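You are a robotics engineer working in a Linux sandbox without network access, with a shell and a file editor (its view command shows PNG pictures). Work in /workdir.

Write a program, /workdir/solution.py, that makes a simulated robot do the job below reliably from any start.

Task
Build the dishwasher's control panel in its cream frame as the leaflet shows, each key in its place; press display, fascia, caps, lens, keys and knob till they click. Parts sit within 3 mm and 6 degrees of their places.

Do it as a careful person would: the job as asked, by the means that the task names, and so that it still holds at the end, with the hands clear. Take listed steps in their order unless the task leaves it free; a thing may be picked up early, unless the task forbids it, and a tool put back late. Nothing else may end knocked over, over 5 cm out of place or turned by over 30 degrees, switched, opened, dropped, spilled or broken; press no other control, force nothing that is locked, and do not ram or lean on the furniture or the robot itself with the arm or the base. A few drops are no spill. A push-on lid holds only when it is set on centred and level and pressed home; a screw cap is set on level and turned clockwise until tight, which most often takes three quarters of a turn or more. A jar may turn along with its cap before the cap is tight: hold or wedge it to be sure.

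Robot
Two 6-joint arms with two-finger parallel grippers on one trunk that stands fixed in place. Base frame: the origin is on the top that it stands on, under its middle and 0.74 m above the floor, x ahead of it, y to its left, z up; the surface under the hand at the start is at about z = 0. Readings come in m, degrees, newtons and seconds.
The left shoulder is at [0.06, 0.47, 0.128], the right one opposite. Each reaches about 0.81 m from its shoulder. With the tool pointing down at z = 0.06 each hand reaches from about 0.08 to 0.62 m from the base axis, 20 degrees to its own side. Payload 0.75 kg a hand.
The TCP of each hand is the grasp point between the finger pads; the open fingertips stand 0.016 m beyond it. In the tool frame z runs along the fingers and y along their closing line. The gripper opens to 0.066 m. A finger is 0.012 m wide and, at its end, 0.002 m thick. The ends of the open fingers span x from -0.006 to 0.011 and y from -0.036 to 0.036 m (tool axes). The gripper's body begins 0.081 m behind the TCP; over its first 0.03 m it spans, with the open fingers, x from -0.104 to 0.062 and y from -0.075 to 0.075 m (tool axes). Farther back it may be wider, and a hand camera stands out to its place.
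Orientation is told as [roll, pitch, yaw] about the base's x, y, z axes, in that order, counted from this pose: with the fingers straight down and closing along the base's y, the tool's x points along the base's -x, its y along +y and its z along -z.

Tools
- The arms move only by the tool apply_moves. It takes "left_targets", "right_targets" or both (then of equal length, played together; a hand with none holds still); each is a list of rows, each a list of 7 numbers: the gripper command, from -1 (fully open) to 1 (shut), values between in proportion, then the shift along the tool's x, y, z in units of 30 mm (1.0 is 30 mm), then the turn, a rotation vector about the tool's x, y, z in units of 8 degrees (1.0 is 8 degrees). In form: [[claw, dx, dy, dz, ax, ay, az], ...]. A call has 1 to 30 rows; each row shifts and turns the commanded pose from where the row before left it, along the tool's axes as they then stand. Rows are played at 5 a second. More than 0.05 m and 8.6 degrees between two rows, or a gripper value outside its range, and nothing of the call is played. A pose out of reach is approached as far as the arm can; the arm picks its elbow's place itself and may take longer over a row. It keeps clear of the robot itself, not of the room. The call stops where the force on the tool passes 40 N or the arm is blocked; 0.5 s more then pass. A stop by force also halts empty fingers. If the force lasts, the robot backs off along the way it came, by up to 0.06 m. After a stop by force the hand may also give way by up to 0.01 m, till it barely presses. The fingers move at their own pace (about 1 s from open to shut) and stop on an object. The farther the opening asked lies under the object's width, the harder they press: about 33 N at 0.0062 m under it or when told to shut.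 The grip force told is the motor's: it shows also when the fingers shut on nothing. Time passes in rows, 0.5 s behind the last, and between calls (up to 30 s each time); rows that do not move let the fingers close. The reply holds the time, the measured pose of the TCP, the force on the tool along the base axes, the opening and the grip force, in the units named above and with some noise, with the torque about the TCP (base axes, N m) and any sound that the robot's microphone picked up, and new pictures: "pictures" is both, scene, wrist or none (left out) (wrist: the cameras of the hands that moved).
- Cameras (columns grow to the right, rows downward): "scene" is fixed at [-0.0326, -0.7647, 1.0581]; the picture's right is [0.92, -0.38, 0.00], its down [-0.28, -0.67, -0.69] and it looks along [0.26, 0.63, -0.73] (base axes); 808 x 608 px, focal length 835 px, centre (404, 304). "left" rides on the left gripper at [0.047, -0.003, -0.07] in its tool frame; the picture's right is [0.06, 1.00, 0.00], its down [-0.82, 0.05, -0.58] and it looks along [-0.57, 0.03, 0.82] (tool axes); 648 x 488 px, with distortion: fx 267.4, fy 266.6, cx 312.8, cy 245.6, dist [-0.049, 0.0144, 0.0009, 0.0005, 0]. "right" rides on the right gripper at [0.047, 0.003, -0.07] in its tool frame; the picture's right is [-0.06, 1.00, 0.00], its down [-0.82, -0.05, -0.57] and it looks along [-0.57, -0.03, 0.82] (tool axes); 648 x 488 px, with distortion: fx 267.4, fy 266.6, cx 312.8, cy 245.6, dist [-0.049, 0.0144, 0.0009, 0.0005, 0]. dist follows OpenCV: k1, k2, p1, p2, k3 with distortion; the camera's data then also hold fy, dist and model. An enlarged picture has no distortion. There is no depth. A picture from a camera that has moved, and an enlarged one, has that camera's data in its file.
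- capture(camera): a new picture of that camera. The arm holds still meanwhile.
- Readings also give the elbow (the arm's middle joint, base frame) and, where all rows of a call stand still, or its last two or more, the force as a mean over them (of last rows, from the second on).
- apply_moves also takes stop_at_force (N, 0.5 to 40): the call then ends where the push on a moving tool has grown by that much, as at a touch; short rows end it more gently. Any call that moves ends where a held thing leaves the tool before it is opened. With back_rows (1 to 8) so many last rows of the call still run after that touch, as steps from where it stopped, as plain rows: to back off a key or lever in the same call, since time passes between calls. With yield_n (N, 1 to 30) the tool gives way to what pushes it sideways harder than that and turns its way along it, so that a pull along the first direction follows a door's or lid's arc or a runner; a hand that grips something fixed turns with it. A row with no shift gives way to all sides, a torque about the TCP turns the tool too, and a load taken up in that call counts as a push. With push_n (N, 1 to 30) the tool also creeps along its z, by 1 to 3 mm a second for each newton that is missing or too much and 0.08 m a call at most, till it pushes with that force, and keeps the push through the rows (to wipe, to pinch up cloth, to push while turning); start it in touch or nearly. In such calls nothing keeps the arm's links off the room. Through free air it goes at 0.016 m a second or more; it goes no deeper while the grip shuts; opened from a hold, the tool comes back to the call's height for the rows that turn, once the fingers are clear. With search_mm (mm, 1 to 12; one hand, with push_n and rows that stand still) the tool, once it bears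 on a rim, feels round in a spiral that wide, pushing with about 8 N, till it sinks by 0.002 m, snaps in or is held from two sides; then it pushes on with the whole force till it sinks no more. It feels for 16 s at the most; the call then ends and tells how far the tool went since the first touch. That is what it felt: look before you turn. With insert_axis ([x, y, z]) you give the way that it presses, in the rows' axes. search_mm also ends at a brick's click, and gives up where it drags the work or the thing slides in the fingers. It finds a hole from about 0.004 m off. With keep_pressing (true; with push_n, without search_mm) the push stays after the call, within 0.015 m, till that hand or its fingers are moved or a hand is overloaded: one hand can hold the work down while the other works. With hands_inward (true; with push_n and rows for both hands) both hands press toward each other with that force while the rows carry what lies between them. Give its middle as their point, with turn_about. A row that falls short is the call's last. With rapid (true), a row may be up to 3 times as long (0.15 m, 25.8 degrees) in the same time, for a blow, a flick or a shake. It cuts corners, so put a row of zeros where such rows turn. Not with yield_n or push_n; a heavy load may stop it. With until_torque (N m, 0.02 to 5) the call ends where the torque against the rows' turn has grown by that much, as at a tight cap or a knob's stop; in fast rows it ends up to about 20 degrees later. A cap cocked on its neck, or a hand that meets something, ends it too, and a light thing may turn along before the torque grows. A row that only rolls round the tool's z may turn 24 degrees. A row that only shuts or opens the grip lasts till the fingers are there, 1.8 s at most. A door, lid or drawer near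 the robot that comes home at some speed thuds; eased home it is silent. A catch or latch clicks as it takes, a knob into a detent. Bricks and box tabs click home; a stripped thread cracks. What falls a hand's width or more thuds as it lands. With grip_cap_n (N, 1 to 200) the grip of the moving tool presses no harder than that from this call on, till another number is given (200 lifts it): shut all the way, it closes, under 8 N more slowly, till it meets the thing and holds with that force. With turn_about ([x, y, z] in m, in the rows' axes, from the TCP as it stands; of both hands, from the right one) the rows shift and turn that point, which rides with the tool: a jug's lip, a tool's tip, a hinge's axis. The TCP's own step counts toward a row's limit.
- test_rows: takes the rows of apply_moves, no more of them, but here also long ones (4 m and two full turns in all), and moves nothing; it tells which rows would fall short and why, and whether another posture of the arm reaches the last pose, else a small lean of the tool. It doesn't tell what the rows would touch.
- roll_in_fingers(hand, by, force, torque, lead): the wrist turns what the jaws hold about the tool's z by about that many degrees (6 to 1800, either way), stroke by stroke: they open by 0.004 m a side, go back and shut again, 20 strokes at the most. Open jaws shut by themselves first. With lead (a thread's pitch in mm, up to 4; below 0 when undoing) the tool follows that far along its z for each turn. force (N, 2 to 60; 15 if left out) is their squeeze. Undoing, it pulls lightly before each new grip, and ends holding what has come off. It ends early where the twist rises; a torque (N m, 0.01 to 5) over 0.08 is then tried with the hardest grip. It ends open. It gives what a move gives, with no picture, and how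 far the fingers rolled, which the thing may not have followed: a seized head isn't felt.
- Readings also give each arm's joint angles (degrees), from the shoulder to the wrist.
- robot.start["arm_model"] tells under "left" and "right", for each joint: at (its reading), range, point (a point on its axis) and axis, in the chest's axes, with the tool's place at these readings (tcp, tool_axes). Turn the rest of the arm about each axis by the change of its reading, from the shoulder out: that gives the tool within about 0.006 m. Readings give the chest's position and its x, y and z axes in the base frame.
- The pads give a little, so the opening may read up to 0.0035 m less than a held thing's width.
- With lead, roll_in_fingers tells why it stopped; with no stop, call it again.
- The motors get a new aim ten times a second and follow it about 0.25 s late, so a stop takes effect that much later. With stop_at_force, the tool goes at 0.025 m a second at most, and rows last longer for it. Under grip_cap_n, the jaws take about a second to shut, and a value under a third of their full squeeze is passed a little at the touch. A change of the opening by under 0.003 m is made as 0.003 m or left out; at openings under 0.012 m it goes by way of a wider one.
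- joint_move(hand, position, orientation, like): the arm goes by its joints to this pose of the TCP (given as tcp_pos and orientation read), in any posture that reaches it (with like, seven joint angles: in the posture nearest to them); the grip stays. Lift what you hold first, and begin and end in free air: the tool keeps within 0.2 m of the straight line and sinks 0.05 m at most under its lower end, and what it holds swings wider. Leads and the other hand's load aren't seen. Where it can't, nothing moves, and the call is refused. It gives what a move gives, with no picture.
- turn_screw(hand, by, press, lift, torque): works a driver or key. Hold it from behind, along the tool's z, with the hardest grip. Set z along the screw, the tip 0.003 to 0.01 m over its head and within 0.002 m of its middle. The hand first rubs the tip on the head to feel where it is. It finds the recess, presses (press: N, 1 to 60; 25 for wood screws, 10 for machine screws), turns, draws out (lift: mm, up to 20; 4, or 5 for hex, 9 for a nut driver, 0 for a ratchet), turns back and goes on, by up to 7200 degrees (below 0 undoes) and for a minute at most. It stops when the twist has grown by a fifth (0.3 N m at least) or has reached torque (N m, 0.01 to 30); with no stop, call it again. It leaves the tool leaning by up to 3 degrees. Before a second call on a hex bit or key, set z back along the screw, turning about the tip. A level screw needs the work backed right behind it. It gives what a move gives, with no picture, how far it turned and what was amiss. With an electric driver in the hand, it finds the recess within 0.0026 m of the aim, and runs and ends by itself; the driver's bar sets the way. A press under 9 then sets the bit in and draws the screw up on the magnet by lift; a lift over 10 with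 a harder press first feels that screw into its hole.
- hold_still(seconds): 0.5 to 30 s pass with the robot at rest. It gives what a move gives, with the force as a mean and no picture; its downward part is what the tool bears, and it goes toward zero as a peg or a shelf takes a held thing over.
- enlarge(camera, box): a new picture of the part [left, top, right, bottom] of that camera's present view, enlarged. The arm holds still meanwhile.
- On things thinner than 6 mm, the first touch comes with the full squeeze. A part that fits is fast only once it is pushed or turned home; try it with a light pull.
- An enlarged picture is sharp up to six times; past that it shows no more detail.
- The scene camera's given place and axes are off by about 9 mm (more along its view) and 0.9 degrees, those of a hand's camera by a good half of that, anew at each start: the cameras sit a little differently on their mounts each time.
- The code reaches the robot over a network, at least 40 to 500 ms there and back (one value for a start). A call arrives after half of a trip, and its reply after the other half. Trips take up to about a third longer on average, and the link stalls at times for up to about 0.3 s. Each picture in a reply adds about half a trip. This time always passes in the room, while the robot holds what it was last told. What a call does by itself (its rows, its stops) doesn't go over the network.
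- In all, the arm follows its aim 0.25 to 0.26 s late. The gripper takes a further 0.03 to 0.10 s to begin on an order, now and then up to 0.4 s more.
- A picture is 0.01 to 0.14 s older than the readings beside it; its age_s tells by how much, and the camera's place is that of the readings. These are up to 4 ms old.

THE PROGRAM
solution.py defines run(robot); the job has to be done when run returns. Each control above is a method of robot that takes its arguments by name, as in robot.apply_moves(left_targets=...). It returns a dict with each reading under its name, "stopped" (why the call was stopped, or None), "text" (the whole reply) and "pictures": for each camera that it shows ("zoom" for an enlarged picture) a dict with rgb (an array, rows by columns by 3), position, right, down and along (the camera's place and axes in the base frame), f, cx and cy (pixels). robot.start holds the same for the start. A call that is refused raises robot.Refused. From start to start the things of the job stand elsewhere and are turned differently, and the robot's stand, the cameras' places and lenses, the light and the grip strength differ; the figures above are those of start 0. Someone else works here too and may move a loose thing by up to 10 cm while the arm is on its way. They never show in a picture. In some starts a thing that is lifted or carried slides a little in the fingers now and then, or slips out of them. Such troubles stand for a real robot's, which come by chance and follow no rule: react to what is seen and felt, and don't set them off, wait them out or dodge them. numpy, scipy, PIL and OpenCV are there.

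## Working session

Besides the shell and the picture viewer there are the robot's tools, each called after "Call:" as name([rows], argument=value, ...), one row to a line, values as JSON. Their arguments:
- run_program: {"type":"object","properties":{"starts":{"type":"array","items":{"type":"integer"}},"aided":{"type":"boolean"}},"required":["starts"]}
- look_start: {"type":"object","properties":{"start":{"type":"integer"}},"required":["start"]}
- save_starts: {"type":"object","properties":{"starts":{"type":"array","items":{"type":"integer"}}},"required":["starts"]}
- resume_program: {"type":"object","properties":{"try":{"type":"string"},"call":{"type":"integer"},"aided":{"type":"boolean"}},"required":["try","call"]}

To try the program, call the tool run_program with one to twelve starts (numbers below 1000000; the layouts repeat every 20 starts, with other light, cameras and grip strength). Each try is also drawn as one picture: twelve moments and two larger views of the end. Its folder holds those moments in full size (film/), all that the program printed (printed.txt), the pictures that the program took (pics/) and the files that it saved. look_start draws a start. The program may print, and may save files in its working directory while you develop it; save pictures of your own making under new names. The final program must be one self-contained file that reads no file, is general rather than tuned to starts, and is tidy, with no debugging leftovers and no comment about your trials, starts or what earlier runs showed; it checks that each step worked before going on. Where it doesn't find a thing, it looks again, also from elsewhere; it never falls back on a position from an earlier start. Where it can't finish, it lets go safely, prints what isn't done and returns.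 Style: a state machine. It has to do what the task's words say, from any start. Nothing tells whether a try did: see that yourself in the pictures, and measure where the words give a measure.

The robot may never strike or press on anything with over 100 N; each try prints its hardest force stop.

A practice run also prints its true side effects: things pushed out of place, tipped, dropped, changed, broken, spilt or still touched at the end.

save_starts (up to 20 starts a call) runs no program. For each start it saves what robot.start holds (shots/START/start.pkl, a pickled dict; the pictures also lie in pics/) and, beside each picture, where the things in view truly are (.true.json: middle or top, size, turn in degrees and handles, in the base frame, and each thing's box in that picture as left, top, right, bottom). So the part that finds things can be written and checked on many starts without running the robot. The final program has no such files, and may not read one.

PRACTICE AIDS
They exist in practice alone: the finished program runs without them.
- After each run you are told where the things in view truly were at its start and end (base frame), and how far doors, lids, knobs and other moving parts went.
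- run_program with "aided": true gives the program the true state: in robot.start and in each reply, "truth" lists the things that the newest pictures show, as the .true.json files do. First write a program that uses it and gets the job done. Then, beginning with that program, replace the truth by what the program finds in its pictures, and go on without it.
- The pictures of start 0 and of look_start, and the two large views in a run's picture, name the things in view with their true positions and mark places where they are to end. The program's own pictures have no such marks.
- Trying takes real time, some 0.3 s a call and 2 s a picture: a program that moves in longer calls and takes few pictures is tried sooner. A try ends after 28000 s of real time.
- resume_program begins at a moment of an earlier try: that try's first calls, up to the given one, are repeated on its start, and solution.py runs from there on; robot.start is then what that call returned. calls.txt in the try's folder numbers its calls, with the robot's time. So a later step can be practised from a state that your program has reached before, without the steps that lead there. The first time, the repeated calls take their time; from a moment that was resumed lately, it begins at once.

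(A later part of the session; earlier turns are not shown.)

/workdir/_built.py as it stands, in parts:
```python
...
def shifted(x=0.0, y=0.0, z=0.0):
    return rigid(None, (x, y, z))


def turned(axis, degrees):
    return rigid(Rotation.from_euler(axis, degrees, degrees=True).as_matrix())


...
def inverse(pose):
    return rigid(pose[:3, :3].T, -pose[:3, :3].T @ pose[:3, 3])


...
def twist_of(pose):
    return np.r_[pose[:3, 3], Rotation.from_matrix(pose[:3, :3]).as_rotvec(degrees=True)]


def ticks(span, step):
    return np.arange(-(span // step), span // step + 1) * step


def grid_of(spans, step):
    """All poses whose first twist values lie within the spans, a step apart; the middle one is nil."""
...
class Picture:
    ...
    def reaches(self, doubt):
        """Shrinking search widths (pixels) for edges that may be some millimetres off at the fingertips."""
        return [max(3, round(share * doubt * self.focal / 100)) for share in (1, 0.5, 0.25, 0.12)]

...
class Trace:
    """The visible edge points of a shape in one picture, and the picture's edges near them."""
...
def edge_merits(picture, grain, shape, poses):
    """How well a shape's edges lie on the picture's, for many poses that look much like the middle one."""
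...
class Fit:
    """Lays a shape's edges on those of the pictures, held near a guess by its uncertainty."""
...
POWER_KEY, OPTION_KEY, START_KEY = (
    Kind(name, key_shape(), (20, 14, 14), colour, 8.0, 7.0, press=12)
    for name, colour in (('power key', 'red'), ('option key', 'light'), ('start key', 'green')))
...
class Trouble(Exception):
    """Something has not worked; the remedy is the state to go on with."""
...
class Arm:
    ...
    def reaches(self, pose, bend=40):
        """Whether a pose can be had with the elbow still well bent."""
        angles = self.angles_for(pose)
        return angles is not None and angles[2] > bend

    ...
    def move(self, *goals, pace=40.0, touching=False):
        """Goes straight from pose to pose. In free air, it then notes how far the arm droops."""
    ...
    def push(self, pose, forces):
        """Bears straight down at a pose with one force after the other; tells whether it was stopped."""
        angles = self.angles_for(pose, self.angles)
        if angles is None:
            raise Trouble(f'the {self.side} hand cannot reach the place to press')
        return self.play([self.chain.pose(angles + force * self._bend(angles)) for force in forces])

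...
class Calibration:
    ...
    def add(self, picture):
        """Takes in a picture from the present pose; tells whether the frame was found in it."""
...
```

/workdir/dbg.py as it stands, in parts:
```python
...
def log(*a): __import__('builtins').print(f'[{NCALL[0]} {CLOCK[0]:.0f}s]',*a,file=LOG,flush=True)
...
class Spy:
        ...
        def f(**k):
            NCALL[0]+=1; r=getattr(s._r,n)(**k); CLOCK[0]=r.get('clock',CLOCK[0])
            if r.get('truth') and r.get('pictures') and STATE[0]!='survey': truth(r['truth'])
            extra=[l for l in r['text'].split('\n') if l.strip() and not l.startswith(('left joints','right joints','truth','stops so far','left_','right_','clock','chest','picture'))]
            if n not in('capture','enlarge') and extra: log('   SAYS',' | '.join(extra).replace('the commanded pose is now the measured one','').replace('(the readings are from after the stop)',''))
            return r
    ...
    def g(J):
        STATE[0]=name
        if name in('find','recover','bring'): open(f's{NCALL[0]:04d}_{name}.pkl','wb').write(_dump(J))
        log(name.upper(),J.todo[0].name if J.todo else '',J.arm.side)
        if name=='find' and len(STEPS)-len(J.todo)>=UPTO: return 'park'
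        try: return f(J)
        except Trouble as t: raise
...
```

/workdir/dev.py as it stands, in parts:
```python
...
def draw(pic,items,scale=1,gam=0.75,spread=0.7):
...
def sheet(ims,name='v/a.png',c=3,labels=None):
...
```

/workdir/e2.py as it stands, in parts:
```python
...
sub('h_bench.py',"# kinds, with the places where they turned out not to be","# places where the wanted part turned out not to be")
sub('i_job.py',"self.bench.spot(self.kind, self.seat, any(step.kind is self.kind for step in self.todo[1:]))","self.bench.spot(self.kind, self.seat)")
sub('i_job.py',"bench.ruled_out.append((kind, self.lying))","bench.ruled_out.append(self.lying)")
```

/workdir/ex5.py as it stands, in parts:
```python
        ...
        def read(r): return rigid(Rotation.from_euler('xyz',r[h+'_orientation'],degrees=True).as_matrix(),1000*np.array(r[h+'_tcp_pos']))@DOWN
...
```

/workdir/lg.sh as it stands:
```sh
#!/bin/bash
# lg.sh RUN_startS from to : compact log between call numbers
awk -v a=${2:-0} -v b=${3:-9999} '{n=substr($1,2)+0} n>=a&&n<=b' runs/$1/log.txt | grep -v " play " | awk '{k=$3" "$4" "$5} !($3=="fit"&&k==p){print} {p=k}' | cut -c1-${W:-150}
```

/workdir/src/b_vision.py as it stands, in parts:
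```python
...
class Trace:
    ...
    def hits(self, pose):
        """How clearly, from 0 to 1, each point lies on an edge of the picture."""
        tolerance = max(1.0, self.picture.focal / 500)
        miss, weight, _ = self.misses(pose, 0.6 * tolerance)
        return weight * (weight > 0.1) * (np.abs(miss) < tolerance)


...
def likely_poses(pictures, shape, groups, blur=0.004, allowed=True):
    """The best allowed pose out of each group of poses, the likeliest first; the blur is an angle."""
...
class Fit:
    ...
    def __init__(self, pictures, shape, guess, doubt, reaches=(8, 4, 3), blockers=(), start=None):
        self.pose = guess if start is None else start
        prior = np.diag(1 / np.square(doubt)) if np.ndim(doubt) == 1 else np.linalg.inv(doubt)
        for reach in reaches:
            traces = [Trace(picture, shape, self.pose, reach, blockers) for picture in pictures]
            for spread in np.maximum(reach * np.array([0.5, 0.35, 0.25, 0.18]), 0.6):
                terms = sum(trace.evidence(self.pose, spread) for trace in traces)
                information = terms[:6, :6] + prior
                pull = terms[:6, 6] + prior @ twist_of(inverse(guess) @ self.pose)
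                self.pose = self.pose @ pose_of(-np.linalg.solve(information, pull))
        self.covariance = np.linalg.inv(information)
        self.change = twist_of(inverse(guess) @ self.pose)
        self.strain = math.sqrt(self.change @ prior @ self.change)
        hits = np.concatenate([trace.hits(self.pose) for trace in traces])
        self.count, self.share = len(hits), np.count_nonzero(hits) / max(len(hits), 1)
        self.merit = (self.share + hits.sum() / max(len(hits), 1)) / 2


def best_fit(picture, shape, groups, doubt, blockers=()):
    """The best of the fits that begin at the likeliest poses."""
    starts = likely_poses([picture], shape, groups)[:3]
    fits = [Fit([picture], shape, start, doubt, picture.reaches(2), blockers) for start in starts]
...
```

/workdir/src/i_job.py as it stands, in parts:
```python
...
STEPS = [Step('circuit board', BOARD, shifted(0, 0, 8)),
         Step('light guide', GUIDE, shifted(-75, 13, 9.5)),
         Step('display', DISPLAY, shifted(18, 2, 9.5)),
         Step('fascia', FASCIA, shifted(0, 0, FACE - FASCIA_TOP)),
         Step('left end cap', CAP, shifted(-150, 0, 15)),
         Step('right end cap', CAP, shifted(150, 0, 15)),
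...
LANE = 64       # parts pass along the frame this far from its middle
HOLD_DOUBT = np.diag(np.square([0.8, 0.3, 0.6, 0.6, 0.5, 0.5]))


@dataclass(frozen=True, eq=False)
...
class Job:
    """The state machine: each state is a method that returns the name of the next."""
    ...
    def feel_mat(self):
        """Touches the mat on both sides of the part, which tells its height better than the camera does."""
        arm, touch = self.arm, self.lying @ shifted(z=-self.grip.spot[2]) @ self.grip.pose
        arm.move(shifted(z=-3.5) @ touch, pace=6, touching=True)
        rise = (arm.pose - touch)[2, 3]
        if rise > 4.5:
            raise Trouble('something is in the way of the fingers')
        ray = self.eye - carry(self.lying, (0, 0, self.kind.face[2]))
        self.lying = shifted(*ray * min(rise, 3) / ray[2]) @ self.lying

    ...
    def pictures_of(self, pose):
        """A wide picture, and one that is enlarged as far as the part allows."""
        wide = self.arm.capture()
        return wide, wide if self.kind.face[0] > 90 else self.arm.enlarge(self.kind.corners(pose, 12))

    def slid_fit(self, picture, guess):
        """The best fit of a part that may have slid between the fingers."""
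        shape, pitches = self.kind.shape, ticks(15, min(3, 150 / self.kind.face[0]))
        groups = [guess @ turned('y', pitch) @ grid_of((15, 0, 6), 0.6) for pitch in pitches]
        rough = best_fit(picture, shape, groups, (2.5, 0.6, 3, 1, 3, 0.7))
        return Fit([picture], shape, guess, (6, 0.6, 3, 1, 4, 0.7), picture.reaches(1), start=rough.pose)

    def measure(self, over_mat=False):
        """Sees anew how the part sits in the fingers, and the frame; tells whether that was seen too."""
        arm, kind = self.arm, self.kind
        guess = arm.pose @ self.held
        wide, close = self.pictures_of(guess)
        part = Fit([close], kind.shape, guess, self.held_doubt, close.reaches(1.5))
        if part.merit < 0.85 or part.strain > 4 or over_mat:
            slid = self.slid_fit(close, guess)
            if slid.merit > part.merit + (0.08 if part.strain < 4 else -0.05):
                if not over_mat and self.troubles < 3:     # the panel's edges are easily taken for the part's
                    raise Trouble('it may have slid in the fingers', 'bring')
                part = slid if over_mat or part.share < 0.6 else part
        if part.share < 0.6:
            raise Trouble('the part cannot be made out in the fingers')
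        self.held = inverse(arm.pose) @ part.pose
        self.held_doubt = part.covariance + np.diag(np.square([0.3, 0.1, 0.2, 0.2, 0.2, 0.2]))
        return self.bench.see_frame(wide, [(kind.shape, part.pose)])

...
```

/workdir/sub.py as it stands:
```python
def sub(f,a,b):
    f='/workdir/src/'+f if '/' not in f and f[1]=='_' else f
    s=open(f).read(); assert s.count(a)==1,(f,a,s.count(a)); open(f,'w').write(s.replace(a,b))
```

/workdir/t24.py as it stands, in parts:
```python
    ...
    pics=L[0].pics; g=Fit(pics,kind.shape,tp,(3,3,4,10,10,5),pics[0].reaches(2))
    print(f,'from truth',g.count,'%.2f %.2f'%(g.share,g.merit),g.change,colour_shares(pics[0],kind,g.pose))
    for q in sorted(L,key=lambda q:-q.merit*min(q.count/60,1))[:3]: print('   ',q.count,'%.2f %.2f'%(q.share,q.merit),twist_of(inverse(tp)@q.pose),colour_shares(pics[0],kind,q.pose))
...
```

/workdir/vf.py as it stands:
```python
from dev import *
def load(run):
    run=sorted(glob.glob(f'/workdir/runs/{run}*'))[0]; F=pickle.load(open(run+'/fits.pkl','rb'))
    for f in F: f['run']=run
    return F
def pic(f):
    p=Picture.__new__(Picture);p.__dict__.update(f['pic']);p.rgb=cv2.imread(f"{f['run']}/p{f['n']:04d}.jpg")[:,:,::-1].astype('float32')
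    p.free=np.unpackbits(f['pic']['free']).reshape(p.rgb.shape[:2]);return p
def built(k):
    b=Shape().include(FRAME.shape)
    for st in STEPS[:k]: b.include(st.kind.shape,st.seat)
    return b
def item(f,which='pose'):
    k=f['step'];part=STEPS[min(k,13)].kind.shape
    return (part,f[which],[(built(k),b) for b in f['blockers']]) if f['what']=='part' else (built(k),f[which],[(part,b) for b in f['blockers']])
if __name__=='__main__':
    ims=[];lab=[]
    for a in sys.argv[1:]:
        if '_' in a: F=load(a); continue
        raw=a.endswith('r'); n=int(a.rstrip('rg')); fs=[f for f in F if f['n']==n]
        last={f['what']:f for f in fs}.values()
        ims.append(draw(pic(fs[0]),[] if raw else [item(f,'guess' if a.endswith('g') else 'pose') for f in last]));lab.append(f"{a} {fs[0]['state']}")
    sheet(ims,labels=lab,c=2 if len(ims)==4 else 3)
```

```bash
cd /workdir && W=170 ./lg.sh 024_start33 530 600 | grep -v 'fit built'; echo; awk '{n=substr($1,2)+0} n>=386&&n<=400' runs/024_start33/log.txt | cut -c1-160
```

```text
[531 884s]    TRUE 4.0 0.0 foot 10.0 top 27.0 yaw -0.0 tilt 10
[532 884s]    TRUE 4.0 0.0 foot 10.0 top 27.0 yaw -0.0 tilt 10
[532 884s]    fit part p532 n=35 share=0.94 moved [ 0.05  0.01  0.25 -0.02  0.   -0.03] strain 0.4
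[532 884s]    EST [ 0.76  0.29 13.88  0.11  0.37 -0.17] held [-2.49  0.46  2.93 -0.1  10.32  0.06]
[535 889s] INSERT Start key right
[540 907s] PRINT Start key: it did not go in
[540 907s] RECOVER Start key right
[540 907s] BRING Start key right
[542 909s]    TRUE 1.0 72.0 foot 30.0 top 48.0 yaw -0.0 tilt 11
[543 909s]    TRUE 1.0 72.0 foot 30.0 top 48.0 yaw -0.0 tilt 11
[543 909s]    fit part p543 n=35 share=0.74 moved [-0.07 -0.15  0.34  0.04  0.32 -0.13] strain 0.4
[543 909s]    EST [-3.09 71.89 34.93  0.04  0.38 -0.09] held [-2.5   0.31  3.28 -0.07 10.64 -0.07]
[544 912s] ALIGN Start key right
[545 912s]    TRUE 4.0 0.0 foot 23.0 top 40.0 yaw -0.0 tilt 12
[546 912s]    TRUE 4.0 0.0 foot 23.0 top 41.0 yaw -0.0 tilt 12
[546 912s]    fit part p546 n=35 share=0.77 moved [0.15 0.05 0.8  0.06 0.18 0.02] strain 0.9
[546 912s]    EST [ 0.78 -0.33 27.74  0.17 -0.25  0.45] held [-2.2   0.36  4.03 -0.01 10.82 -0.05]
[548 914s]    TRUE 4.0 1.0 foot 11.0 top 29.0 yaw -0.0 tilt 11
[549 914s]    TRUE 4.0 1.0 foot 11.0 top 29.0 yaw -0.0 tilt 11
[549 914s]    fit part p549 n=35 share=0.94 moved [-0.03  0.03 -0.2   0.05  0.   -0.01] strain 0.4
[549 914s]    EST [-0.17  0.62 15.81  0.16  0.32 -0.11] held [-2.27  0.4   3.84  0.04 10.82 -0.07]
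[551 918s] INSERT Start key right
[556 936s] PRINT Start key: it did not go in
[556 936s] RECOVER Start key right
[556 936s] SET_DOWN Start key right
[561 945s] APPROACH Start key right
[564 948s]    LOST [50. 65.  7.] yaw 0 tilt 0
[564 948s]    fit part p564 n=61 share=1.00 moved [-0.27 -0.18 -0.95  0.   -0.11 -0.01] strain 0.7
[564 948s]    colour 1.00 0.00
[564 948s] GRASP Start key right
[566 952s]    MAT seen -1.0 felt 0.7 [-4.  -4.4 -0.3]
[570 958s] BRING Start key right
[572 960s]    TRUE 1.0 76.0 foot 9.0 top 23.0 yaw -0.0 tilt 1
[573 960s]    TRUE 1.0 76.0 foot 9.0 top 23.0 yaw -0.0 tilt 1
[573 960s]    fit part p573 n=38 share=1.00 moved [-0.38  0.04 -0.32 -0.04  0.08 -0.09] strain 0.3
[573 960s]    EST [ 1.46 75.47 10.06 -0.1   0.14 -0.34] held [-0.43  0.04 -0.56 -0.1   0.17 -0.09]
[574 964s] ALIGN Start key right
[575 964s]    TRUE -1.0 -2.0 foot 29.0 top 43.0 yaw -0.0 tilt 0
[576 964s]    TRUE -1.0 -2.0 foot 29.0 top 43.0 yaw -0.0 tilt 0
[576 964s]    fit part p576 n=38 share=0.95 moved [ 0.1   0.01  0.31 -0.11 -0.04  0.03] strain 0.8
[576 964s]    EST [-1.3  -2.84 29.09  0.12 -0.03  0.24] held [-0.33  0.05 -0.25 -0.21  0.13 -0.06]
[578 966s]    TRUE 1.0 2.0 foot 13.0 top 27.0 yaw -0.0 tilt 0
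[579 966s]    TRUE 1.0 2.0 foot 13.0 top 27.0 yaw -0.0 tilt 0
[579 966s]    fit part p579 n=38 share=1.00 moved [ 0.08 -0.01  0.2   0.09  0.16 -0.03] strain 0.6
[579 966s]    EST [ 0.41  1.02 13.42 -0.06  0.47 -0.21] held [-0.25  0.04 -0.05 -0.12  0.29 -0.09]
[582 971s] INSERT Start key right
[586 977s] CHECK Start key right
[588 978s]    TRUE 0.0 1.0 foot 1.0 top 15.0 yaw -0.0 tilt 0
[589 978s]    TRUE 0.0 1.0 foot 1.0 top 15.0 yaw -0.0 tilt 0
[589 978s]    fit part p589 n=43 share=1.00 moved [ 0.21  0.4   2.39  0.17  0.09 -0.27] strain 1.1
[589 978s] PRESS Start key right
[593 985s]    FELT 0.9
[594 986s]    SAYS heard: snap
[595 988s] ADVANCE Start key right
[595 988s] FIND dial ring right
[595 988s] APPROACH dial ring right
[598 994s]    LOST [199. 208.   3.] yaw 0 tilt 0
[598 994s]    fit part p598 n=244 share=0.84 moved [-0.85 -0.21 -0.62  0.25 -0.19 -0.02] strain 0.9
[598 994s]    colour 1.00 0.00
[598 994s] GRASP dial ring right
[600 997s]    MAT seen -0.6 felt 0.4 [-0.2 -0.1  7. ]

[387 658s]    MAT seen 1.3 felt 4.3 [ 3.3 -5.8  0.7]
[393 667s] PRINT Half key: the fingers did not get hold of it
[393 667s] RECOVER Half key left
[393 667s] LOOK_NEAR Half key left
```

```bash
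cd /workdir && awk '{n=substr($1,2)+0} n>=372&&n<=412' runs/024_start33/log.txt | grep -v 'fit built'| cut -c1-160 | uniq -w 30; echo;  awk '{n=substr($1,2)+0} n>=515&&n<=530' runs/024_start33/log.txt | grep -v 'fit built' | cut -c1-160;  python3 vf.py 024_start33 526 532 543 549
```

```text
[372 629s]    MAT seen 0.9 felt 0.7 [0.2 0.6 8. ]
[375 633s] SET_DOWN Half key right
[380 643s] APPROACH Half key right
[383 653s]    MISS 9 [ 3.04 -0.34 -8.48]
[384 653s]    LOST [45. 64.  7.] yaw 0 tilt 0
[384 653s]    fit part p384 n=65 share=1.00 moved [-0.52  0.25  1.22 -0.   -0.01 -0.24] strain 0.8
[384 653s]    colour 1.00 0.00
[384 653s] GRASP Half key left
[387 658s]    MAT seen 1.3 felt 4.3 [ 3.3 -5.8  0.7]
[393 667s] PRINT Half key: the fingers did not get hold of it
[393 667s] RECOVER Half key left
[393 667s] LOOK_NEAR Half key left
[401 680s]    colour 1.00 0.00
[401 680s]    colour 0.70 0.12
[401 680s]    colour 0.82 0.12
[401 680s]    colour 1.00 0.00
[401 680s]    colour 0.83 0.04
[401 680s]    colour 0.86 0.12
[401 680s]    colour 0.79 0.14
[401 680s]    HUNT (array([45.49, 63.91,  7.54]), 'yaw 1 tilt 2') 2s
[401 680s] APPROACH Half key right
[403 691s]    MISS 11 [  0.93   1.33 -10.41]
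[404 691s]    fit part p404 n=66 share=1.00 moved [-0.68  0.23  1.12  0.85 -1.54 -0.68] strain 0.9
[404 691s]    colour 1.00 0.03
[404 691s] GRASP Half key left
[410 700s] BRING Half key left
[412 704s]    TRUE 1.0 73.0 foot 10.0 top 24.0 yaw -0.0 tilt 1

[515 856s]    SAYS heard: snap
[515 856s]    play 3  [-5.87  0.21  1.46  0.13  0.22  0.  ] F [ 3.   6.  12.9] open 0
[515 856s]    FELT 0.6
[516 858s]    play 6  [-4.92  0.24 15.57  0.08 -0.19 -0.11] F [2.8 9.2 0.9] open 0
[516 858s] ADVANCE Delay key right
[516 858s] FIND Start key right
[516 858s] APPROACH Start key right
[519 868s]    LOST [255.  45.   7.] yaw 0 tilt 0
[519 868s]    fit part p519 n=64 share=0.88 moved [ 0.45  0.46 -0.7  -0.1   0.   -3.91] strain 1.4
[519 868s]    fit part p519 n=64 share=0.92 moved [-1.37 -0.52 -0.65  0.03 -0.01  4.53] strain 1.6
[519 868s]    fit part p519 n=64 share=0.88 moved [  0.67   0.82  -0.66  -0.14   0.01 -12.21] strain 4.1
[519 868s]    colour 1.00 0.03
[519 868s] GRASP Start key right
[521 872s]    MAT seen -0.6 felt 0.5 [-1.8 -2.  12.4]
[523 875s] BRING Start key right
[525 878s]    TRUE 1.0 73.0 foot 21.0 top 35.0 yaw -0.0 tilt 0
[526 878s]    TRUE 1.0 73.0 foot 21.0 top 35.0 yaw -0.0 tilt 0
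[526 878s]    fit part p526 n=38 share=0.58 moved [-0.51  0.13  0.31 -0.   -0.    0.04] strain 0.9
[526 878s]    fit part p526 n=33 share=0.73 moved [ 0.57  0.05  1.9  -0.02 -2.81  0.02] strain 1.2
[526 878s]    fit part p526 n=34 share=0.74 moved [ 0.77  0.09  4.05 -0.03 -0.58  0.03] strain 1.4
[526 878s]    fit part p526 n=35 share=0.71 moved [ 0.44  0.33  2.45 -0.11  1.69  0.05] strain 1.2
[526 878s]    fit part p526 n=33 share=0.73 moved [-4.3   0.53 -0.14 -0.17  9.48  0.1 ] strain 2.6
[526 878s]    EST [-4.4  72.87 21.47  0.13  9.14  0.14] held [-3.75  0.53 -0.08 -0.14  9.57  0.1 ]
[527 882s] ALIGN Start key right
[528 882s]    TRUE 5.0 0.0 foot 24.0 top 41.0 yaw -0.0 tilt 10
[529 882s]    TRUE 5.0 0.0 foot 24.0 top 41.0 yaw -0.0 tilt 10
[529 882s]    fit part p529 n=35 share=0.77 moved [ 0.69 -0.09  2.93  0.07  0.75 -0.  ] strain 1.7
[529 882s]    fit part p529 n=36 share=0.92 moved [ 0.78  0.22  1.71 -0.02  1.89 -0.02] strain 1.0
[529 882s]    fit part p529 n=37 share=0.86 moved [ 0.38  0.36 -1.18 -0.18  0.45 -0.01] strain 0.8
[529 882s]    fit part p529 n=36 share=0.92 moved [-0.22 -0.2  -4.04  0.14 -2.33  0.02] strain 1.6
[529 882s]    fit part p529 n=27 share=0.81 moved [ 0.66  0.07 -3.42 -0.03  2.7  -0.02] strain 1.3
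[529 882s]    EST [ 1.23 -0.04 27.64 -0.02  0.31  0.13] held [-2.58  0.45  2.69 -0.08 10.32  0.09]
[530 884s]    play 5  [ 0.6   0.35 13.51  0.08  0.33 -0.13] F [ 0.2 -1.7  0. ] open 13
```

View /workdir/v/a.png

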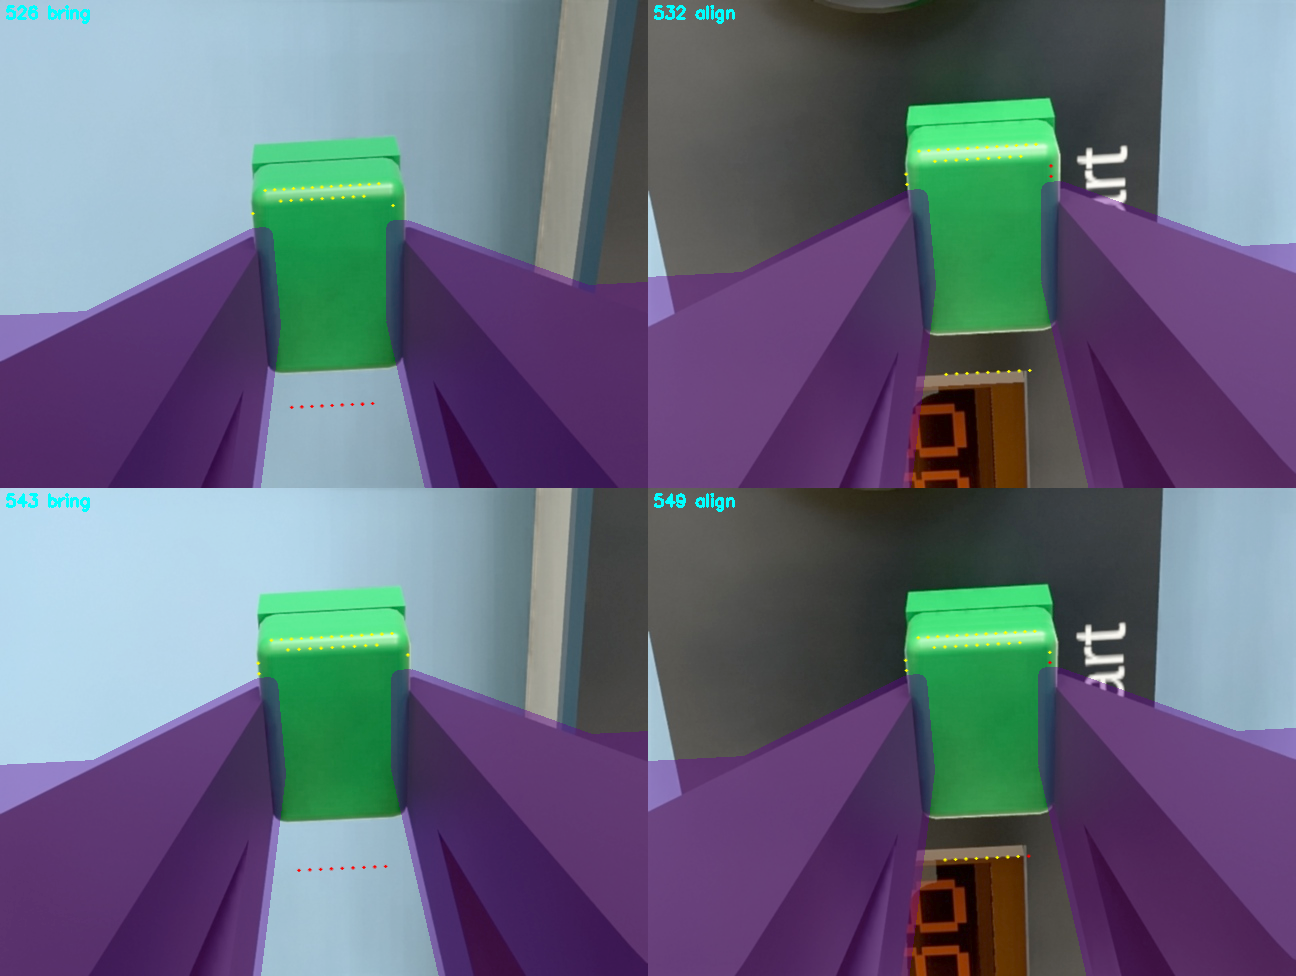

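```bash
cd /workdir && cat vf.py; cat st3.py; grep -h "MAT seen" runs/024*/log.txt | awk '{print $7-$5}' | sort -n | awk '{a[NR]=$1} END{for(i=1;i<=NR;i+=int(NR/20))printf "%s ",a[i]; print ""; for(i=NR-12;i<=NR;i++)printf "%s ",a[i]}'; echo;  grep "MAT seen" runs/024*/log.txt | awk '$7>2.2' | cut -c6-
```

```text
from dev import *
def load(run):
    run=sorted(glob.glob(f'/workdir/runs/{run}*'))[0]; F=pickle.load(open(run+'/fits.pkl','rb'))
    for f in F: f['run']=run
    return F
def pic(f):
    p=Picture.__new__(Picture);p.__dict__.update(f['pic']);p.rgb=cv2.imread(f"{f['run']}/p{f['n']:04d}.jpg")[:,:,::-1].astype('float32')
    p.free=np.unpackbits(f['pic']['free']).reshape(p.rgb.shape[:2]);return p
def built(k):
    b=Shape().include(FRAME.shape)
    for st in STEPS[:k]: b.include(st.kind.shape,st.seat)
    return b
def item(f,which='pose'):
    k=f['step'];part=STEPS[min(k,13)].kind.shape
    return (part,f[which],[(built(k),b) for b in f['blockers']]) if f['what']=='part' else (built(k),f[which],[(part,b) for b in f['blockers']])
if __name__=='__main__':
    ims=[];lab=[]
    for a in sys.argv[1:]:
        if '_' in a: F=load(a); continue
        raw=a.endswith('r'); n=int(a.rstrip('rg')); fs=[f for f in F if f['n']==n]
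        last={f['what']:f for f in fs}.values()
        ims.append(draw(pic(fs[0]),[] if raw else [item(f,'guess' if a.endswith('g') else 'pose') for f in last]));lab.append(f"{a} {fs[0]['state']}")
    sheet(ims,labels=lab,c=2 if len(ims)==4 else 3)
import sys,re,glob,numpy as np,collections
np.set_printoptions(precision=1,suppress=True,linewidth=200,floatmode='fixed')
H={'circuit board':40,'light guide':12,'display':11.2,'fascia':20.2,'cap':17,'lens':9,'key':14,'dial ring':6.4,'knob':18}
num=lambda s:[float(x) for x in re.findall(r'-?\d+\.?\d*',s)]
N=collections.Counter()
for d in [d for a in sys.argv[1:] for d in sorted(glob.glob(f'runs/{a}*'))]:
    T=None;prev=None;kind=None;sh=[]
    for l in open(d+'/log.txt'):
        m=re.match(r'\[(\d+) (\d+)s\] +(\w+)(.*)',l)
        if not m: continue
        n,t,k,rest=m.groups(); rest=rest.strip()
        if k=='FIND': nm=rest.rsplit(' ',1)[0]; kind=next((h for h in H if nm.endswith(h)),None)
        if k=='GRASP': prev=np.zeros(6)
        if k=='TRUE' and kind: v=num(rest); T=np.array([v[0],v[1],(v[2]+v[3]-H[kind])/2,v[4]]); sh=[]
        elif k=='fit' and 'part' in rest: sh.append(float(re.search(r'share=(\S+)',rest).group(1)))
        elif k=='EST' and T is not None and prev is not None:
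            v=np.array(num(rest)); h=v[6:]; dh=h-prev; prev=h; N[state]+=1; N[state+' search']+=len(sh)>1; err=v[:3]-T[:3]
            if np.abs(dh[[0,2]]).max()>(1.5 if state=='ALIGN' else 3) or abs(dh[4])>2.5 or abs(err[0])>2: print(d[5:].ljust(12),n,state,kind[:7].ljust(7),'dh',dh[[0,2,4]],'err',err,sh)
        if k.isupper() and k not in('TRUE','EST','MAT','SAYS','PRINT','LOST','HUNT','MISS','DROP','FELT'): state=k
print(N)
-1.2 -0.4 -0.3 -0.2 -0.1 0 0 0.1 0.2 0.3 0.4 0.5 0.6 0.6 0.7 0.8 0.8 1 1.2 1.3 1.5 1.8 2.1 
1.8 1.8 1.8 2 2 2 2 2.1 2.1 2.2 2.3 2.5 3 
024_start29/log.txt:[285 542s]    MAT seen 1.4 felt 2.5 [-6.4  0.6  8.5]
024_start32/log.txt:[190 316s]    MAT seen 1.2 felt 3.3 [ 0.4 -0.4 11.1]
024_start32/log.txt:[290 468s]    MAT seen 2.3 felt 3.5 [-3.3 -0.1  7.7]
024_start32/log.txt:[341 550s]    MAT seen 0.6 felt 2.3 [ 3.4 -6.9  1.3]
024_start32/log.txt:[394 633s]    MAT seen 1.1 felt 2.3 [ 3.3 -6.2  0.7]
024_start33/log.txt:[387 658s]    MAT seen 1.3 felt 4.3 [ 3.3 -5.8  0.7]
024_start34/log.txt:[524 911s]    MAT seen 1.0 felt 2.5 [ 1.2  0.3 11.1]
024_start34/log.txt:[564 970s]    MAT seen 2.1 felt 2.8 [-3.5 -1.4  8.4]
024_start36/log.txt:[266 549s]    MAT seen 1.9 felt 2.5 [-1.9  0.5  7.4]
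024_start37/log.txt:[198 331s]    MAT seen 0.7 felt 2.4 [-1.   1.1 13.2]
024_start37/log.txt:[266 432s]    MAT seen 1.9 felt 2.8 [-2.   0.6  5.7]
```

```bash
cd /workdir && cat > t30.py <<'EOF'
from vf import *
F=load('024_start33'); f=[f for f in F if f['n']==526][0]; p=pic(f); sh=START_KEY.shape; g=f['guess']
print(p.focal,p.reaches(1.5),p.reaches(2))
grain=p.grain(0.004*p.focal); ims=[draw(p,[(sh,g)])]
for pitch in ticks(15,3):
    P=g@turned('y',pitch)@grid_of((15,0,6),0.6); m=edge_merits(p,grain,sh,P); b=P[m.argmax()]
    fit=Fit([p],sh,b,(2.5,0.6,3,1,3,0.7),p.reaches(2))
    print(pitch,'%.2f'%m.max(),np.round(twist_of(inverse(g)@b),1),len(Trace(p,sh,g@turned('y',pitch),1).points),'->',fit.count,'%.2f %.2f'%(fit.share,fit.merit),np.round(twist_of(inverse(g)@fit.pose),1))
    if pitch in(0,6): ims+=[draw(p,[(sh,b)]),draw(p,[(sh,fit.pose)])]
ims.append(cv2.cvtColor((255*np.clip(np.hypot(grain[...,0],grain[...,1]),0,1)).astype('uint8'),cv2.COLOR_GRAY2BGR))
sheet(ims)
EOF
python3 t30.py
```

```text
876.6 [13, 7, 3, 3] [18, 9, 4, 3]
-15 0.55 [  2.9   0.    0.8   0.  -15.    0. ] 36 -> 40 1.00 0.98 [  2.6   0.1  -0.1   0.  -14.9  -0. ]
-12 0.58 [  2.    0.   -0.8   0.  -12.    0. ] 34 -> 40 1.00 0.98 [  2.3   0.1  -0.4   0.  -12.6  -0. ]
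-9 0.55 [ 1.9  0.  -0.3  0.  -9.   0. ] 37 -> 39 1.00 0.98 [ 1.9  0.1 -0.6 -0.  -9.2 -0. ]
-6 0.56 [ 1.3  0.  -1.1  0.  -6.  -0. ] 38 -> 40 1.00 0.96 [ 1.5  0.1 -0.6  0.  -4.9  0. ]
-3 0.56 [ 1.2  0.  -0.5  0.  -3.   0. ] 38 -> 41 1.00 0.97 [ 1.3  0.1 -0.4  0.  -1.7  0. ]
0 0.56 [1.2 0.  0.  0.  0.  0. ] 39 -> 40 1.00 0.98 [ 1.2  0.1 -0.3  0.1  0.3 -0. ]
3 0.58 [ 1.2  0.   0.5 -0.   3.  -0. ] 38 -> 40 1.00 0.98 [ 1.1  0.1 -0.1  0.1  2.1 -0. ]
6 0.54 [ 0.6  0.  -0.1 -0.   6.  -0. ] 36 -> 39 0.97 0.96 [ 1.   0.1  0.3  0.1  4.5 -0. ]
9 0.55 [-4.2  0.   0.1 -0.   9.  -0. ] 40 -> 34 0.71 0.70 [-4.   0.5  0.8 -0.2 10.7  0.1]
12 0.58 [-4.   0.   1.5 -0.  12.  -0. ] 39 -> 34 0.74 0.72 [-2.4  0.1  5.3 -0.  11.5  0. ]
15 0.60 [-3.1  0.   4.6 -0.  15.  -0. ] 41 -> 33 0.73 0.72 [-2.1  0.1  6.2 -0.  12.2  0. ]
```

View /workdir/v/a.png

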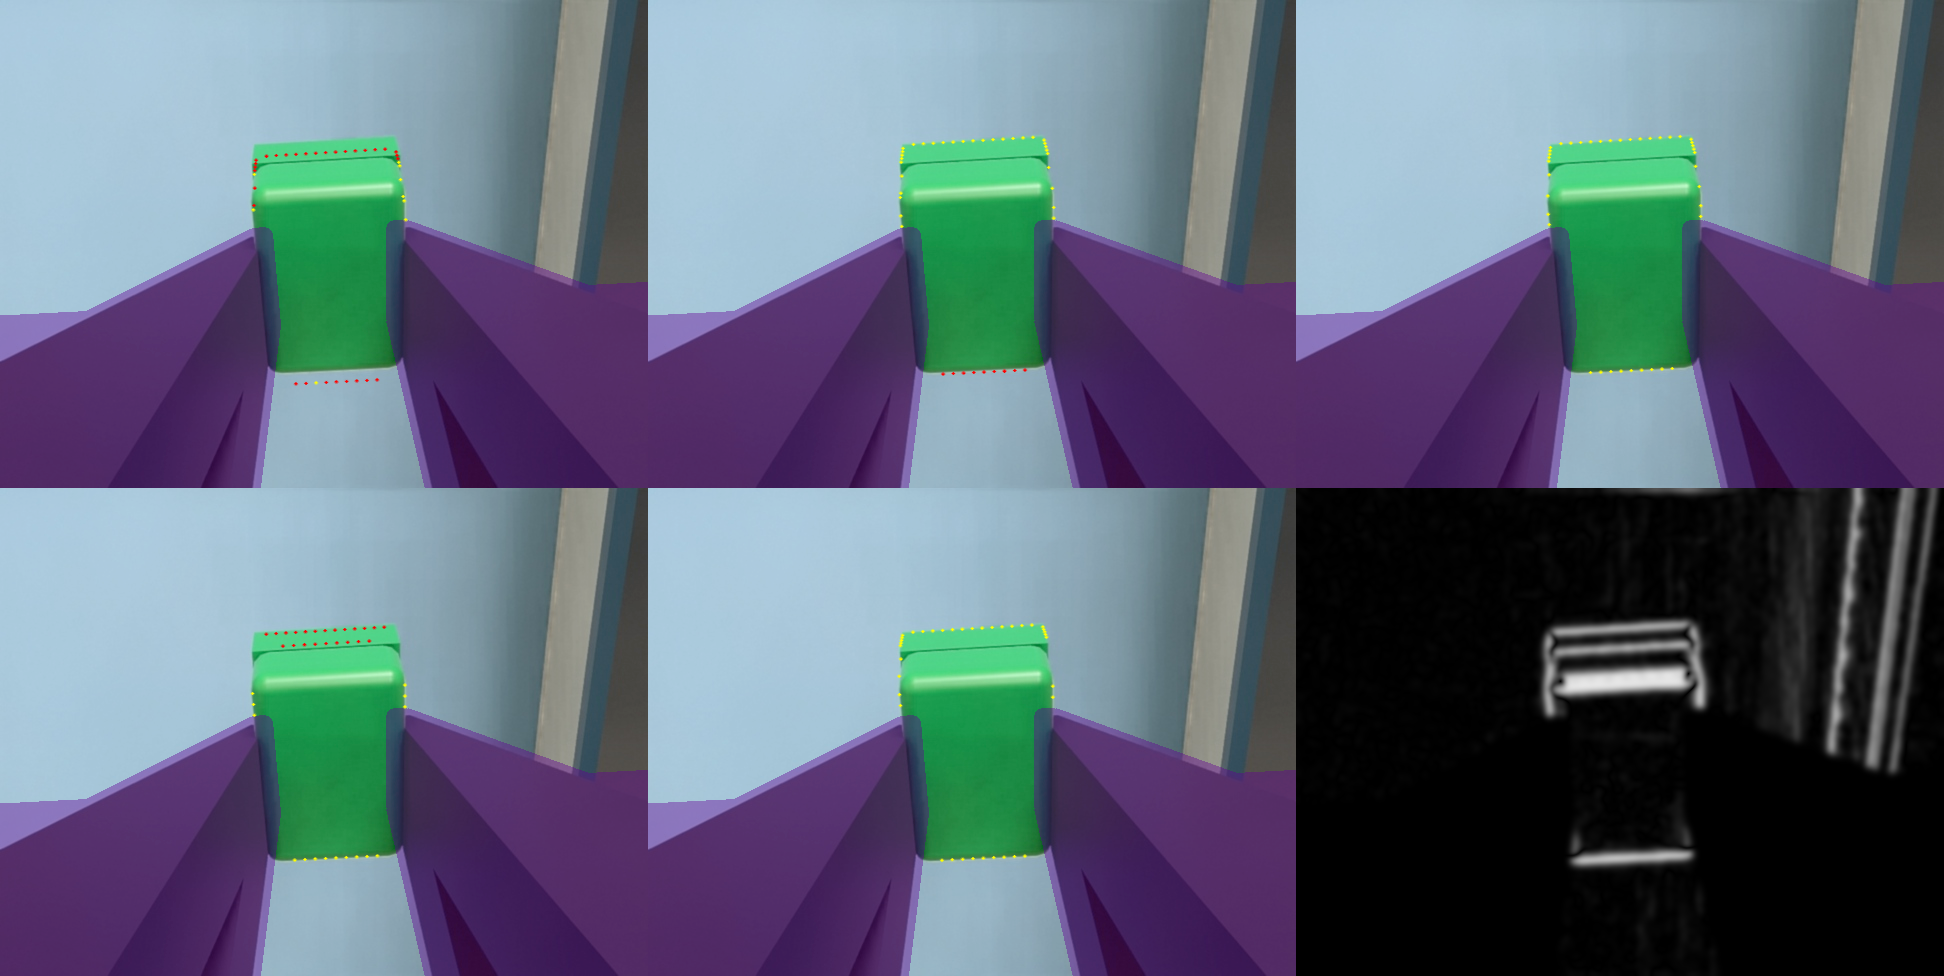

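```bash
cd /workdir && cat > e3.py <<'EOF'
from sub import sub
s=open('src/i_job.py').read()
i=s.index('    def slid_fit('); j=s.index('        if part.share < 0.6:\n            raise Trouble(\'the part cannot be made out in the fingers')
s=s[:i]+'''    def refits(self, picture, guess):
        """Searches for a part that may have slid in the fingers; gives the best fit, and the best near the guess."""
        shape, pitches = self.kind.shape, ticks(15, min(3, 150 / self.kind.face[0]))
        groups = [guess @ turned('y', pitch) @ grid_of((15, 0, 6), 0.6) for pitch in pitches]
        slid = max((Fit([picture], shape, guess, SLIDE_DOUBT, picture.reaches(2), start=start)
                    for start in likely_poses([picture], shape, groups)[:11]), key=Fit.credit)
        return slid, Fit([picture], shape, guess, self.held_doubt, picture.reaches(1), start=slid.pose)

    def measure(self, over_mat=False):
        """Sees anew how the part sits in the fingers, and the frame; tells whether that was seen too."""
        arm, kind = self.arm, self.kind
        guess = arm.pose @ self.held
        wide, close = self.pictures_of(guess)
        part = Fit([close], kind.shape, guess, self.held_doubt, close.reaches(1.5))
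        if part.merit < 0.85 or part.strain > 4 or over_mat:
            slid, near = self.refits(close, guess)
            part = max(part, near, key=Fit.credit)
            if slid.merit > part.merit + (0.08 if part.strain < 4 else -0.05):
                if not over_mat and self.troubles < 3:     # the panel's edges are easily taken for the part's
                    raise Trouble('it may have slid in the fingers', 'bring')
                part = slid if over_mat or part.share < 0.6 else part
'''+s[j:]
open('src/i_job.py','w').write(s)
sub('i_job.py',"HOLD_DOUBT = np.diag(np.square([0.8, 0.3, 0.6, 0.6, 0.5, 0.5]))\n","HOLD_DOUBT = np.diag(np.square([0.8, 0.3, 0.6, 0.6, 0.5, 0.5]))\nSLIDE_DOUBT = np.diag(np.square([6, 0.6, 3, 1, 4, 0.7]))\n")
sub('b_vision.py','''        self.merit = (self.share + hits.sum() / max(len(hits), 1)) / 2
''','''        self.merit = (self.share + hits.sum() / max(len(hits), 1)) / 2

    def credit(self):
        """Its merit, less a little for straying from the guess."""
        return self.merit - 0.02 * self.strain
''')
sub('i_job.py','''        arm.move(shifted(z=-3.5) @ touch, pace=6, touching=True)
        rise =''','''        arm.move(shifted(z=-3.5) @ touch, pace=6, touching=True)
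        if (arm.pose - touch)[2, 3] > 1 and arm.force[2] < 5:
            arm.push(shifted(z=-3.5) @ touch, [5, 7, 7])
        rise =''')
EOF
python3 e3.py
cat > t31.py <<'EOF'
# replays in-hand measurements with the present code
from vf import *
import re,time
np.set_printoptions(precision=1,suppress=True,linewidth=200,floatmode='fixed')
H={'circuit board':40,'light guide':12,'display':11.2,'fascia':20.2,'end cap':17,'lens':9,'dial ring':6.4,'knob':18}
num=lambda s:[float(x) for x in re.findall(r'-?\d+\.?\d*',s)]
class Stub: pass
E=[]
for run in [r for a in sys.argv[1:] for r in sorted(glob.glob(f'runs/{a}*'))]:
    F=load(run[5:]); L=open(run+'/log.txt').read().split('\n'); done=set()
    for f in F:
        if f['what']!='part' or f['state'] not in('bring','align') or f['n'] in done: continue
        n=f['n']; done.add(n); ls=[l for l in L if l.startswith(f'[{n} ')]
        T=[num(l.split('TRUE')[1]) for l in ls if 'TRUE' in l]; oe=[num(l.split('EST')[1]) for l in ls if 'EST' in l]
        fr=[g for g in F if g['what']=='built' and g['n'] in(n,n-1)]; frame=fr[-1]['pose'] if fr else f['frame']
        J=Job.__new__(Job); J.todo=STEPS[f['step']:]; J.arm=Stub(); J.arm.pose=f['hand']; J.held=inverse(f['hand'])@f['guess']; J.held_doubt=f['doubt']; J.troubles=0
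        p=pic(f); J.pictures_of=lambda g:(p,p); J.bench=Stub(); J.bench.see_frame=lambda *a:True; J.bench.frame=frame
        t0=time.time()
        try: J.measure(f['state']=='bring'); ne=twist_of(inverse(J.seat)@f['hand']@J.held)
        except Trouble as t: ne=None
        tr=np.array([T[-1][0],T[-1][1],(T[-1][2]+T[-1][3]-H.get(J.kind.name,14))/2]) if T else None
        if tr is not None and np.abs(tr[:2]-twist_of(inverse(J.seat)@f['guess'])[:2]).max()>15: tr=None
        oe=np.array(oe[0][:6]) if oe else None
        if oe is not None and ne is not None and tr is not None: E.append(np.r_[oe[:3]-tr,ne[:3]-tr])
        if (oe is None)!=(ne is None) or ne is None or np.abs(oe-ne).max()>0.8:
            s=lambda e:'trouble' if e is None else f'{e[:3]-(0 if tr is None else tr)} p{e[4]:.1f}'
            print(run[5:],n,f['state'],J.kind.name[:7],'old',s(oe),'new',s(ne),'tilt',T and T[-1][5],'' if tr is not None else '(no truth)','%.1fs'%(time.time()-t0),flush=True)
E=np.array(E); print(len(E),'rms old',np.sqrt((E[:,:3]**2).mean(0)).round(2).tolist(),'new',np.sqrt((E[:,3:]**2).mean(0)).round(2).tolist())
EOF
(python3 t31.py 024_start29 024_start3[0-4] > o1.txt 2>&1 &) ; sleep 3; python3 t31.py 024_start3[5-9] 024_start43 > o2.txt 2>&1; sleep 45; cat o1.txt o2.txt
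```

```text
024_start29 96 align light g old trouble new trouble tilt 0.0  0.2s
024_start29 177 align fascia old trouble new trouble tilt 4.0  0.8s
024_start29 181 align fascia old trouble new trouble tilt 0.0  0.8s
024_start29 605 align knob old trouble new trouble tilt 0.0  0.2s
024_start29 611 align knob old trouble new [-2.5 -0.0  1.9] p-0.0 tilt 0.0  0.2s
024_start31 486 align dial ri old trouble new trouble tilt 0.0  0.2s
024_start31 492 align dial ri old trouble new trouble tilt 0.0  0.2s
024_start31 498 align dial ri old trouble new trouble tilt 1.0  0.2s
024_start31 504 align dial ri old [-1.3  0.2 -0.9] p0.1 new trouble tilt 0.0  0.2s
024_start31 507 align dial ri old [-0.7 -0.3 -0.8] p-0.0 new trouble tilt 0.0  0.2s
024_start32 255 align end cap old trouble new trouble tilt 2.0  0.2s
024_start33 98 align light g old trouble new [-1.1  0.4  1.2] p0.3 tilt 0.0  0.0s
024_start33 102 align light g old trouble new trouble tilt 0.0  0.2s
024_start33 487 align option  old trouble new trouble tilt 1.0  0.1s
024_start33 526 bring start k old [-5.4 -0.1  0.5] p9.1 new [ 0.1 -0.6  0.3] p-0.3 tilt 0.0  0.1s
024_start33 529 align start k old [-3.8 -0.0  2.1] p0.3 new trouble tilt 10.0  0.1s
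024_start33 546 align start k old [-3.2 -0.3  2.7] p-0.2 new trouble tilt 12.0  0.1s
250 rms old [0.86, 0.55, 0.71] new [0.79, 0.55, 0.71]
024_start35 133 align display old [ 0.6 -0.3  0.3] p0.3 new trouble tilt 0.0  0.2s
024_start37 174 align fascia old [-0.8  1.2 -0.5] p-0.1 new [ 0.4  1.0 -1.9] p-0.0 tilt 0.0  0.0s
024_start43 537 align dial ri old trouble new trouble tilt 1.0  0.2s
232 rms old [0.66, 0.53, 0.58] new [0.66, 0.52, 0.6]
```

```bash
cd /workdir && cat > t32.py <<'EOF'
from vf import *
np.set_printoptions(precision=2,suppress=True,linewidth=200)
ims=[];lab=[]
for a in sys.argv[1:]:
    if '_' in a: F=load(a); continue
    f=[f for f in F if f['n']==int(a) and f['what']=='part'][0]; p=pic(f); g=f['guess']
    J=Job.__new__(Job); J.todo=STEPS[f['step']:]; J.held_doubt=f['doubt']; sh=J.kind.shape
    part=Fit([p],sh,g,J.held_doubt,p.reaches(1.5)); slid,near=J.refits(p,g)
    print(a,np.sqrt(np.diag(f['doubt'])))
    for nm,q in ('part',part),('slid',slid),('near',near): print('  ',nm,q.count,'%.2f %.2f %.1f'%(q.share,q.merit,q.strain),q.change)
    ims+=[draw(p,[(sh,part.pose)]),draw(p,[(sh,slid.pose)])]; lab+=[a+' part',a+' slid']
sheet([cv2.resize(i,None,fx=.75,fy=.75,interpolation=cv2.INTER_AREA) for i in ims],labels=lab,c=4)
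EOF
python3 t32.py 024_start31 486 024_start29 96 181 605 024_start33 487 024_start35 133
```

```text
486 [0.33 0.11 0.31 0.31 0.34 0.54]
   part 214 0.79 0.75 0.5 [-0.04 -0.02 -0.06 -0.04 -0.12  0.  ]
   slid 213 0.97 0.95 0.3 [ 0.79 -0.1   0.71  0.01  0.34 -0.  ]
   near 214 0.94 0.84 2.3 [ 0.62 -0.07  0.36 -0.01  0.21 -0.  ]
96 [0.65 0.15 0.51 0.63 0.51 0.23]
   part 89 0.83 0.79 0.6 [-0.17 -0.06  0.12  0.05 -0.01 -0.  ]
   slid 86 0.98 0.96 1.6 [-2.   -0.3   3.9   0.17  2.87  0.25]
   near 89 0.83 0.79 0.6 [-0.17 -0.06  0.12  0.05 -0.01 -0.  ]
181 [0.32 0.12 0.23 0.37 0.21 0.2 ]
   part 674 0.23 0.18 3.7 [-0.11  0.24 -0.27 -0.04 -0.21 -0.5 ]
   slid 677 0.87 0.83 2.0 [-0.24  0.02 -6.1   0.05  0.39  0.  ]
   near 667 0.32 0.27 11.7 [ 2.12  0.03 -1.46  0.09 -1.27  0.01]
605 [0.33 0.12 0.33 0.29 0.35 0.54]
   part 156 0.74 0.70 0.9 [-0.   -0.02  0.27 -0.04  0.05 -0.  ]
   slid 155 0.87 0.82 0.3 [ 0.27 -0.07  0.73 -0.13 -0.25 -0.  ]
   near 156 0.75 0.70 0.9 [-0.   -0.02  0.27 -0.04  0.05 -0.  ]
487 [0.37 0.14 0.35 0.5  0.53 0.45]
   part 40 0.82 0.77 2.2 [ 0.56  0.02 -0.24  0.04  0.06 -0.  ]
   slid 32 0.91 0.87 2.8 [-6.18 -1.28  3.77  0.8   0.85  0.21]
   near 40 0.53 0.49 0.9 [ 0.27  0.02 -0.06  0.03  0.03 -0.01]
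133 [0.32 0.15 0.3  0.48 0.35 0.22]
   part 133 0.83 0.79 1.0 [-0.06 -0.04  0.16  0.1   0.14  0.15]
   slid 133 0.97 0.89 0.5 [-0.2  -0.09  0.45  0.19  0.49  0.25]
   near 133 0.83 0.79 1.0 [-0.06 -0.04  0.16  0.1   0.14  0.15]
```

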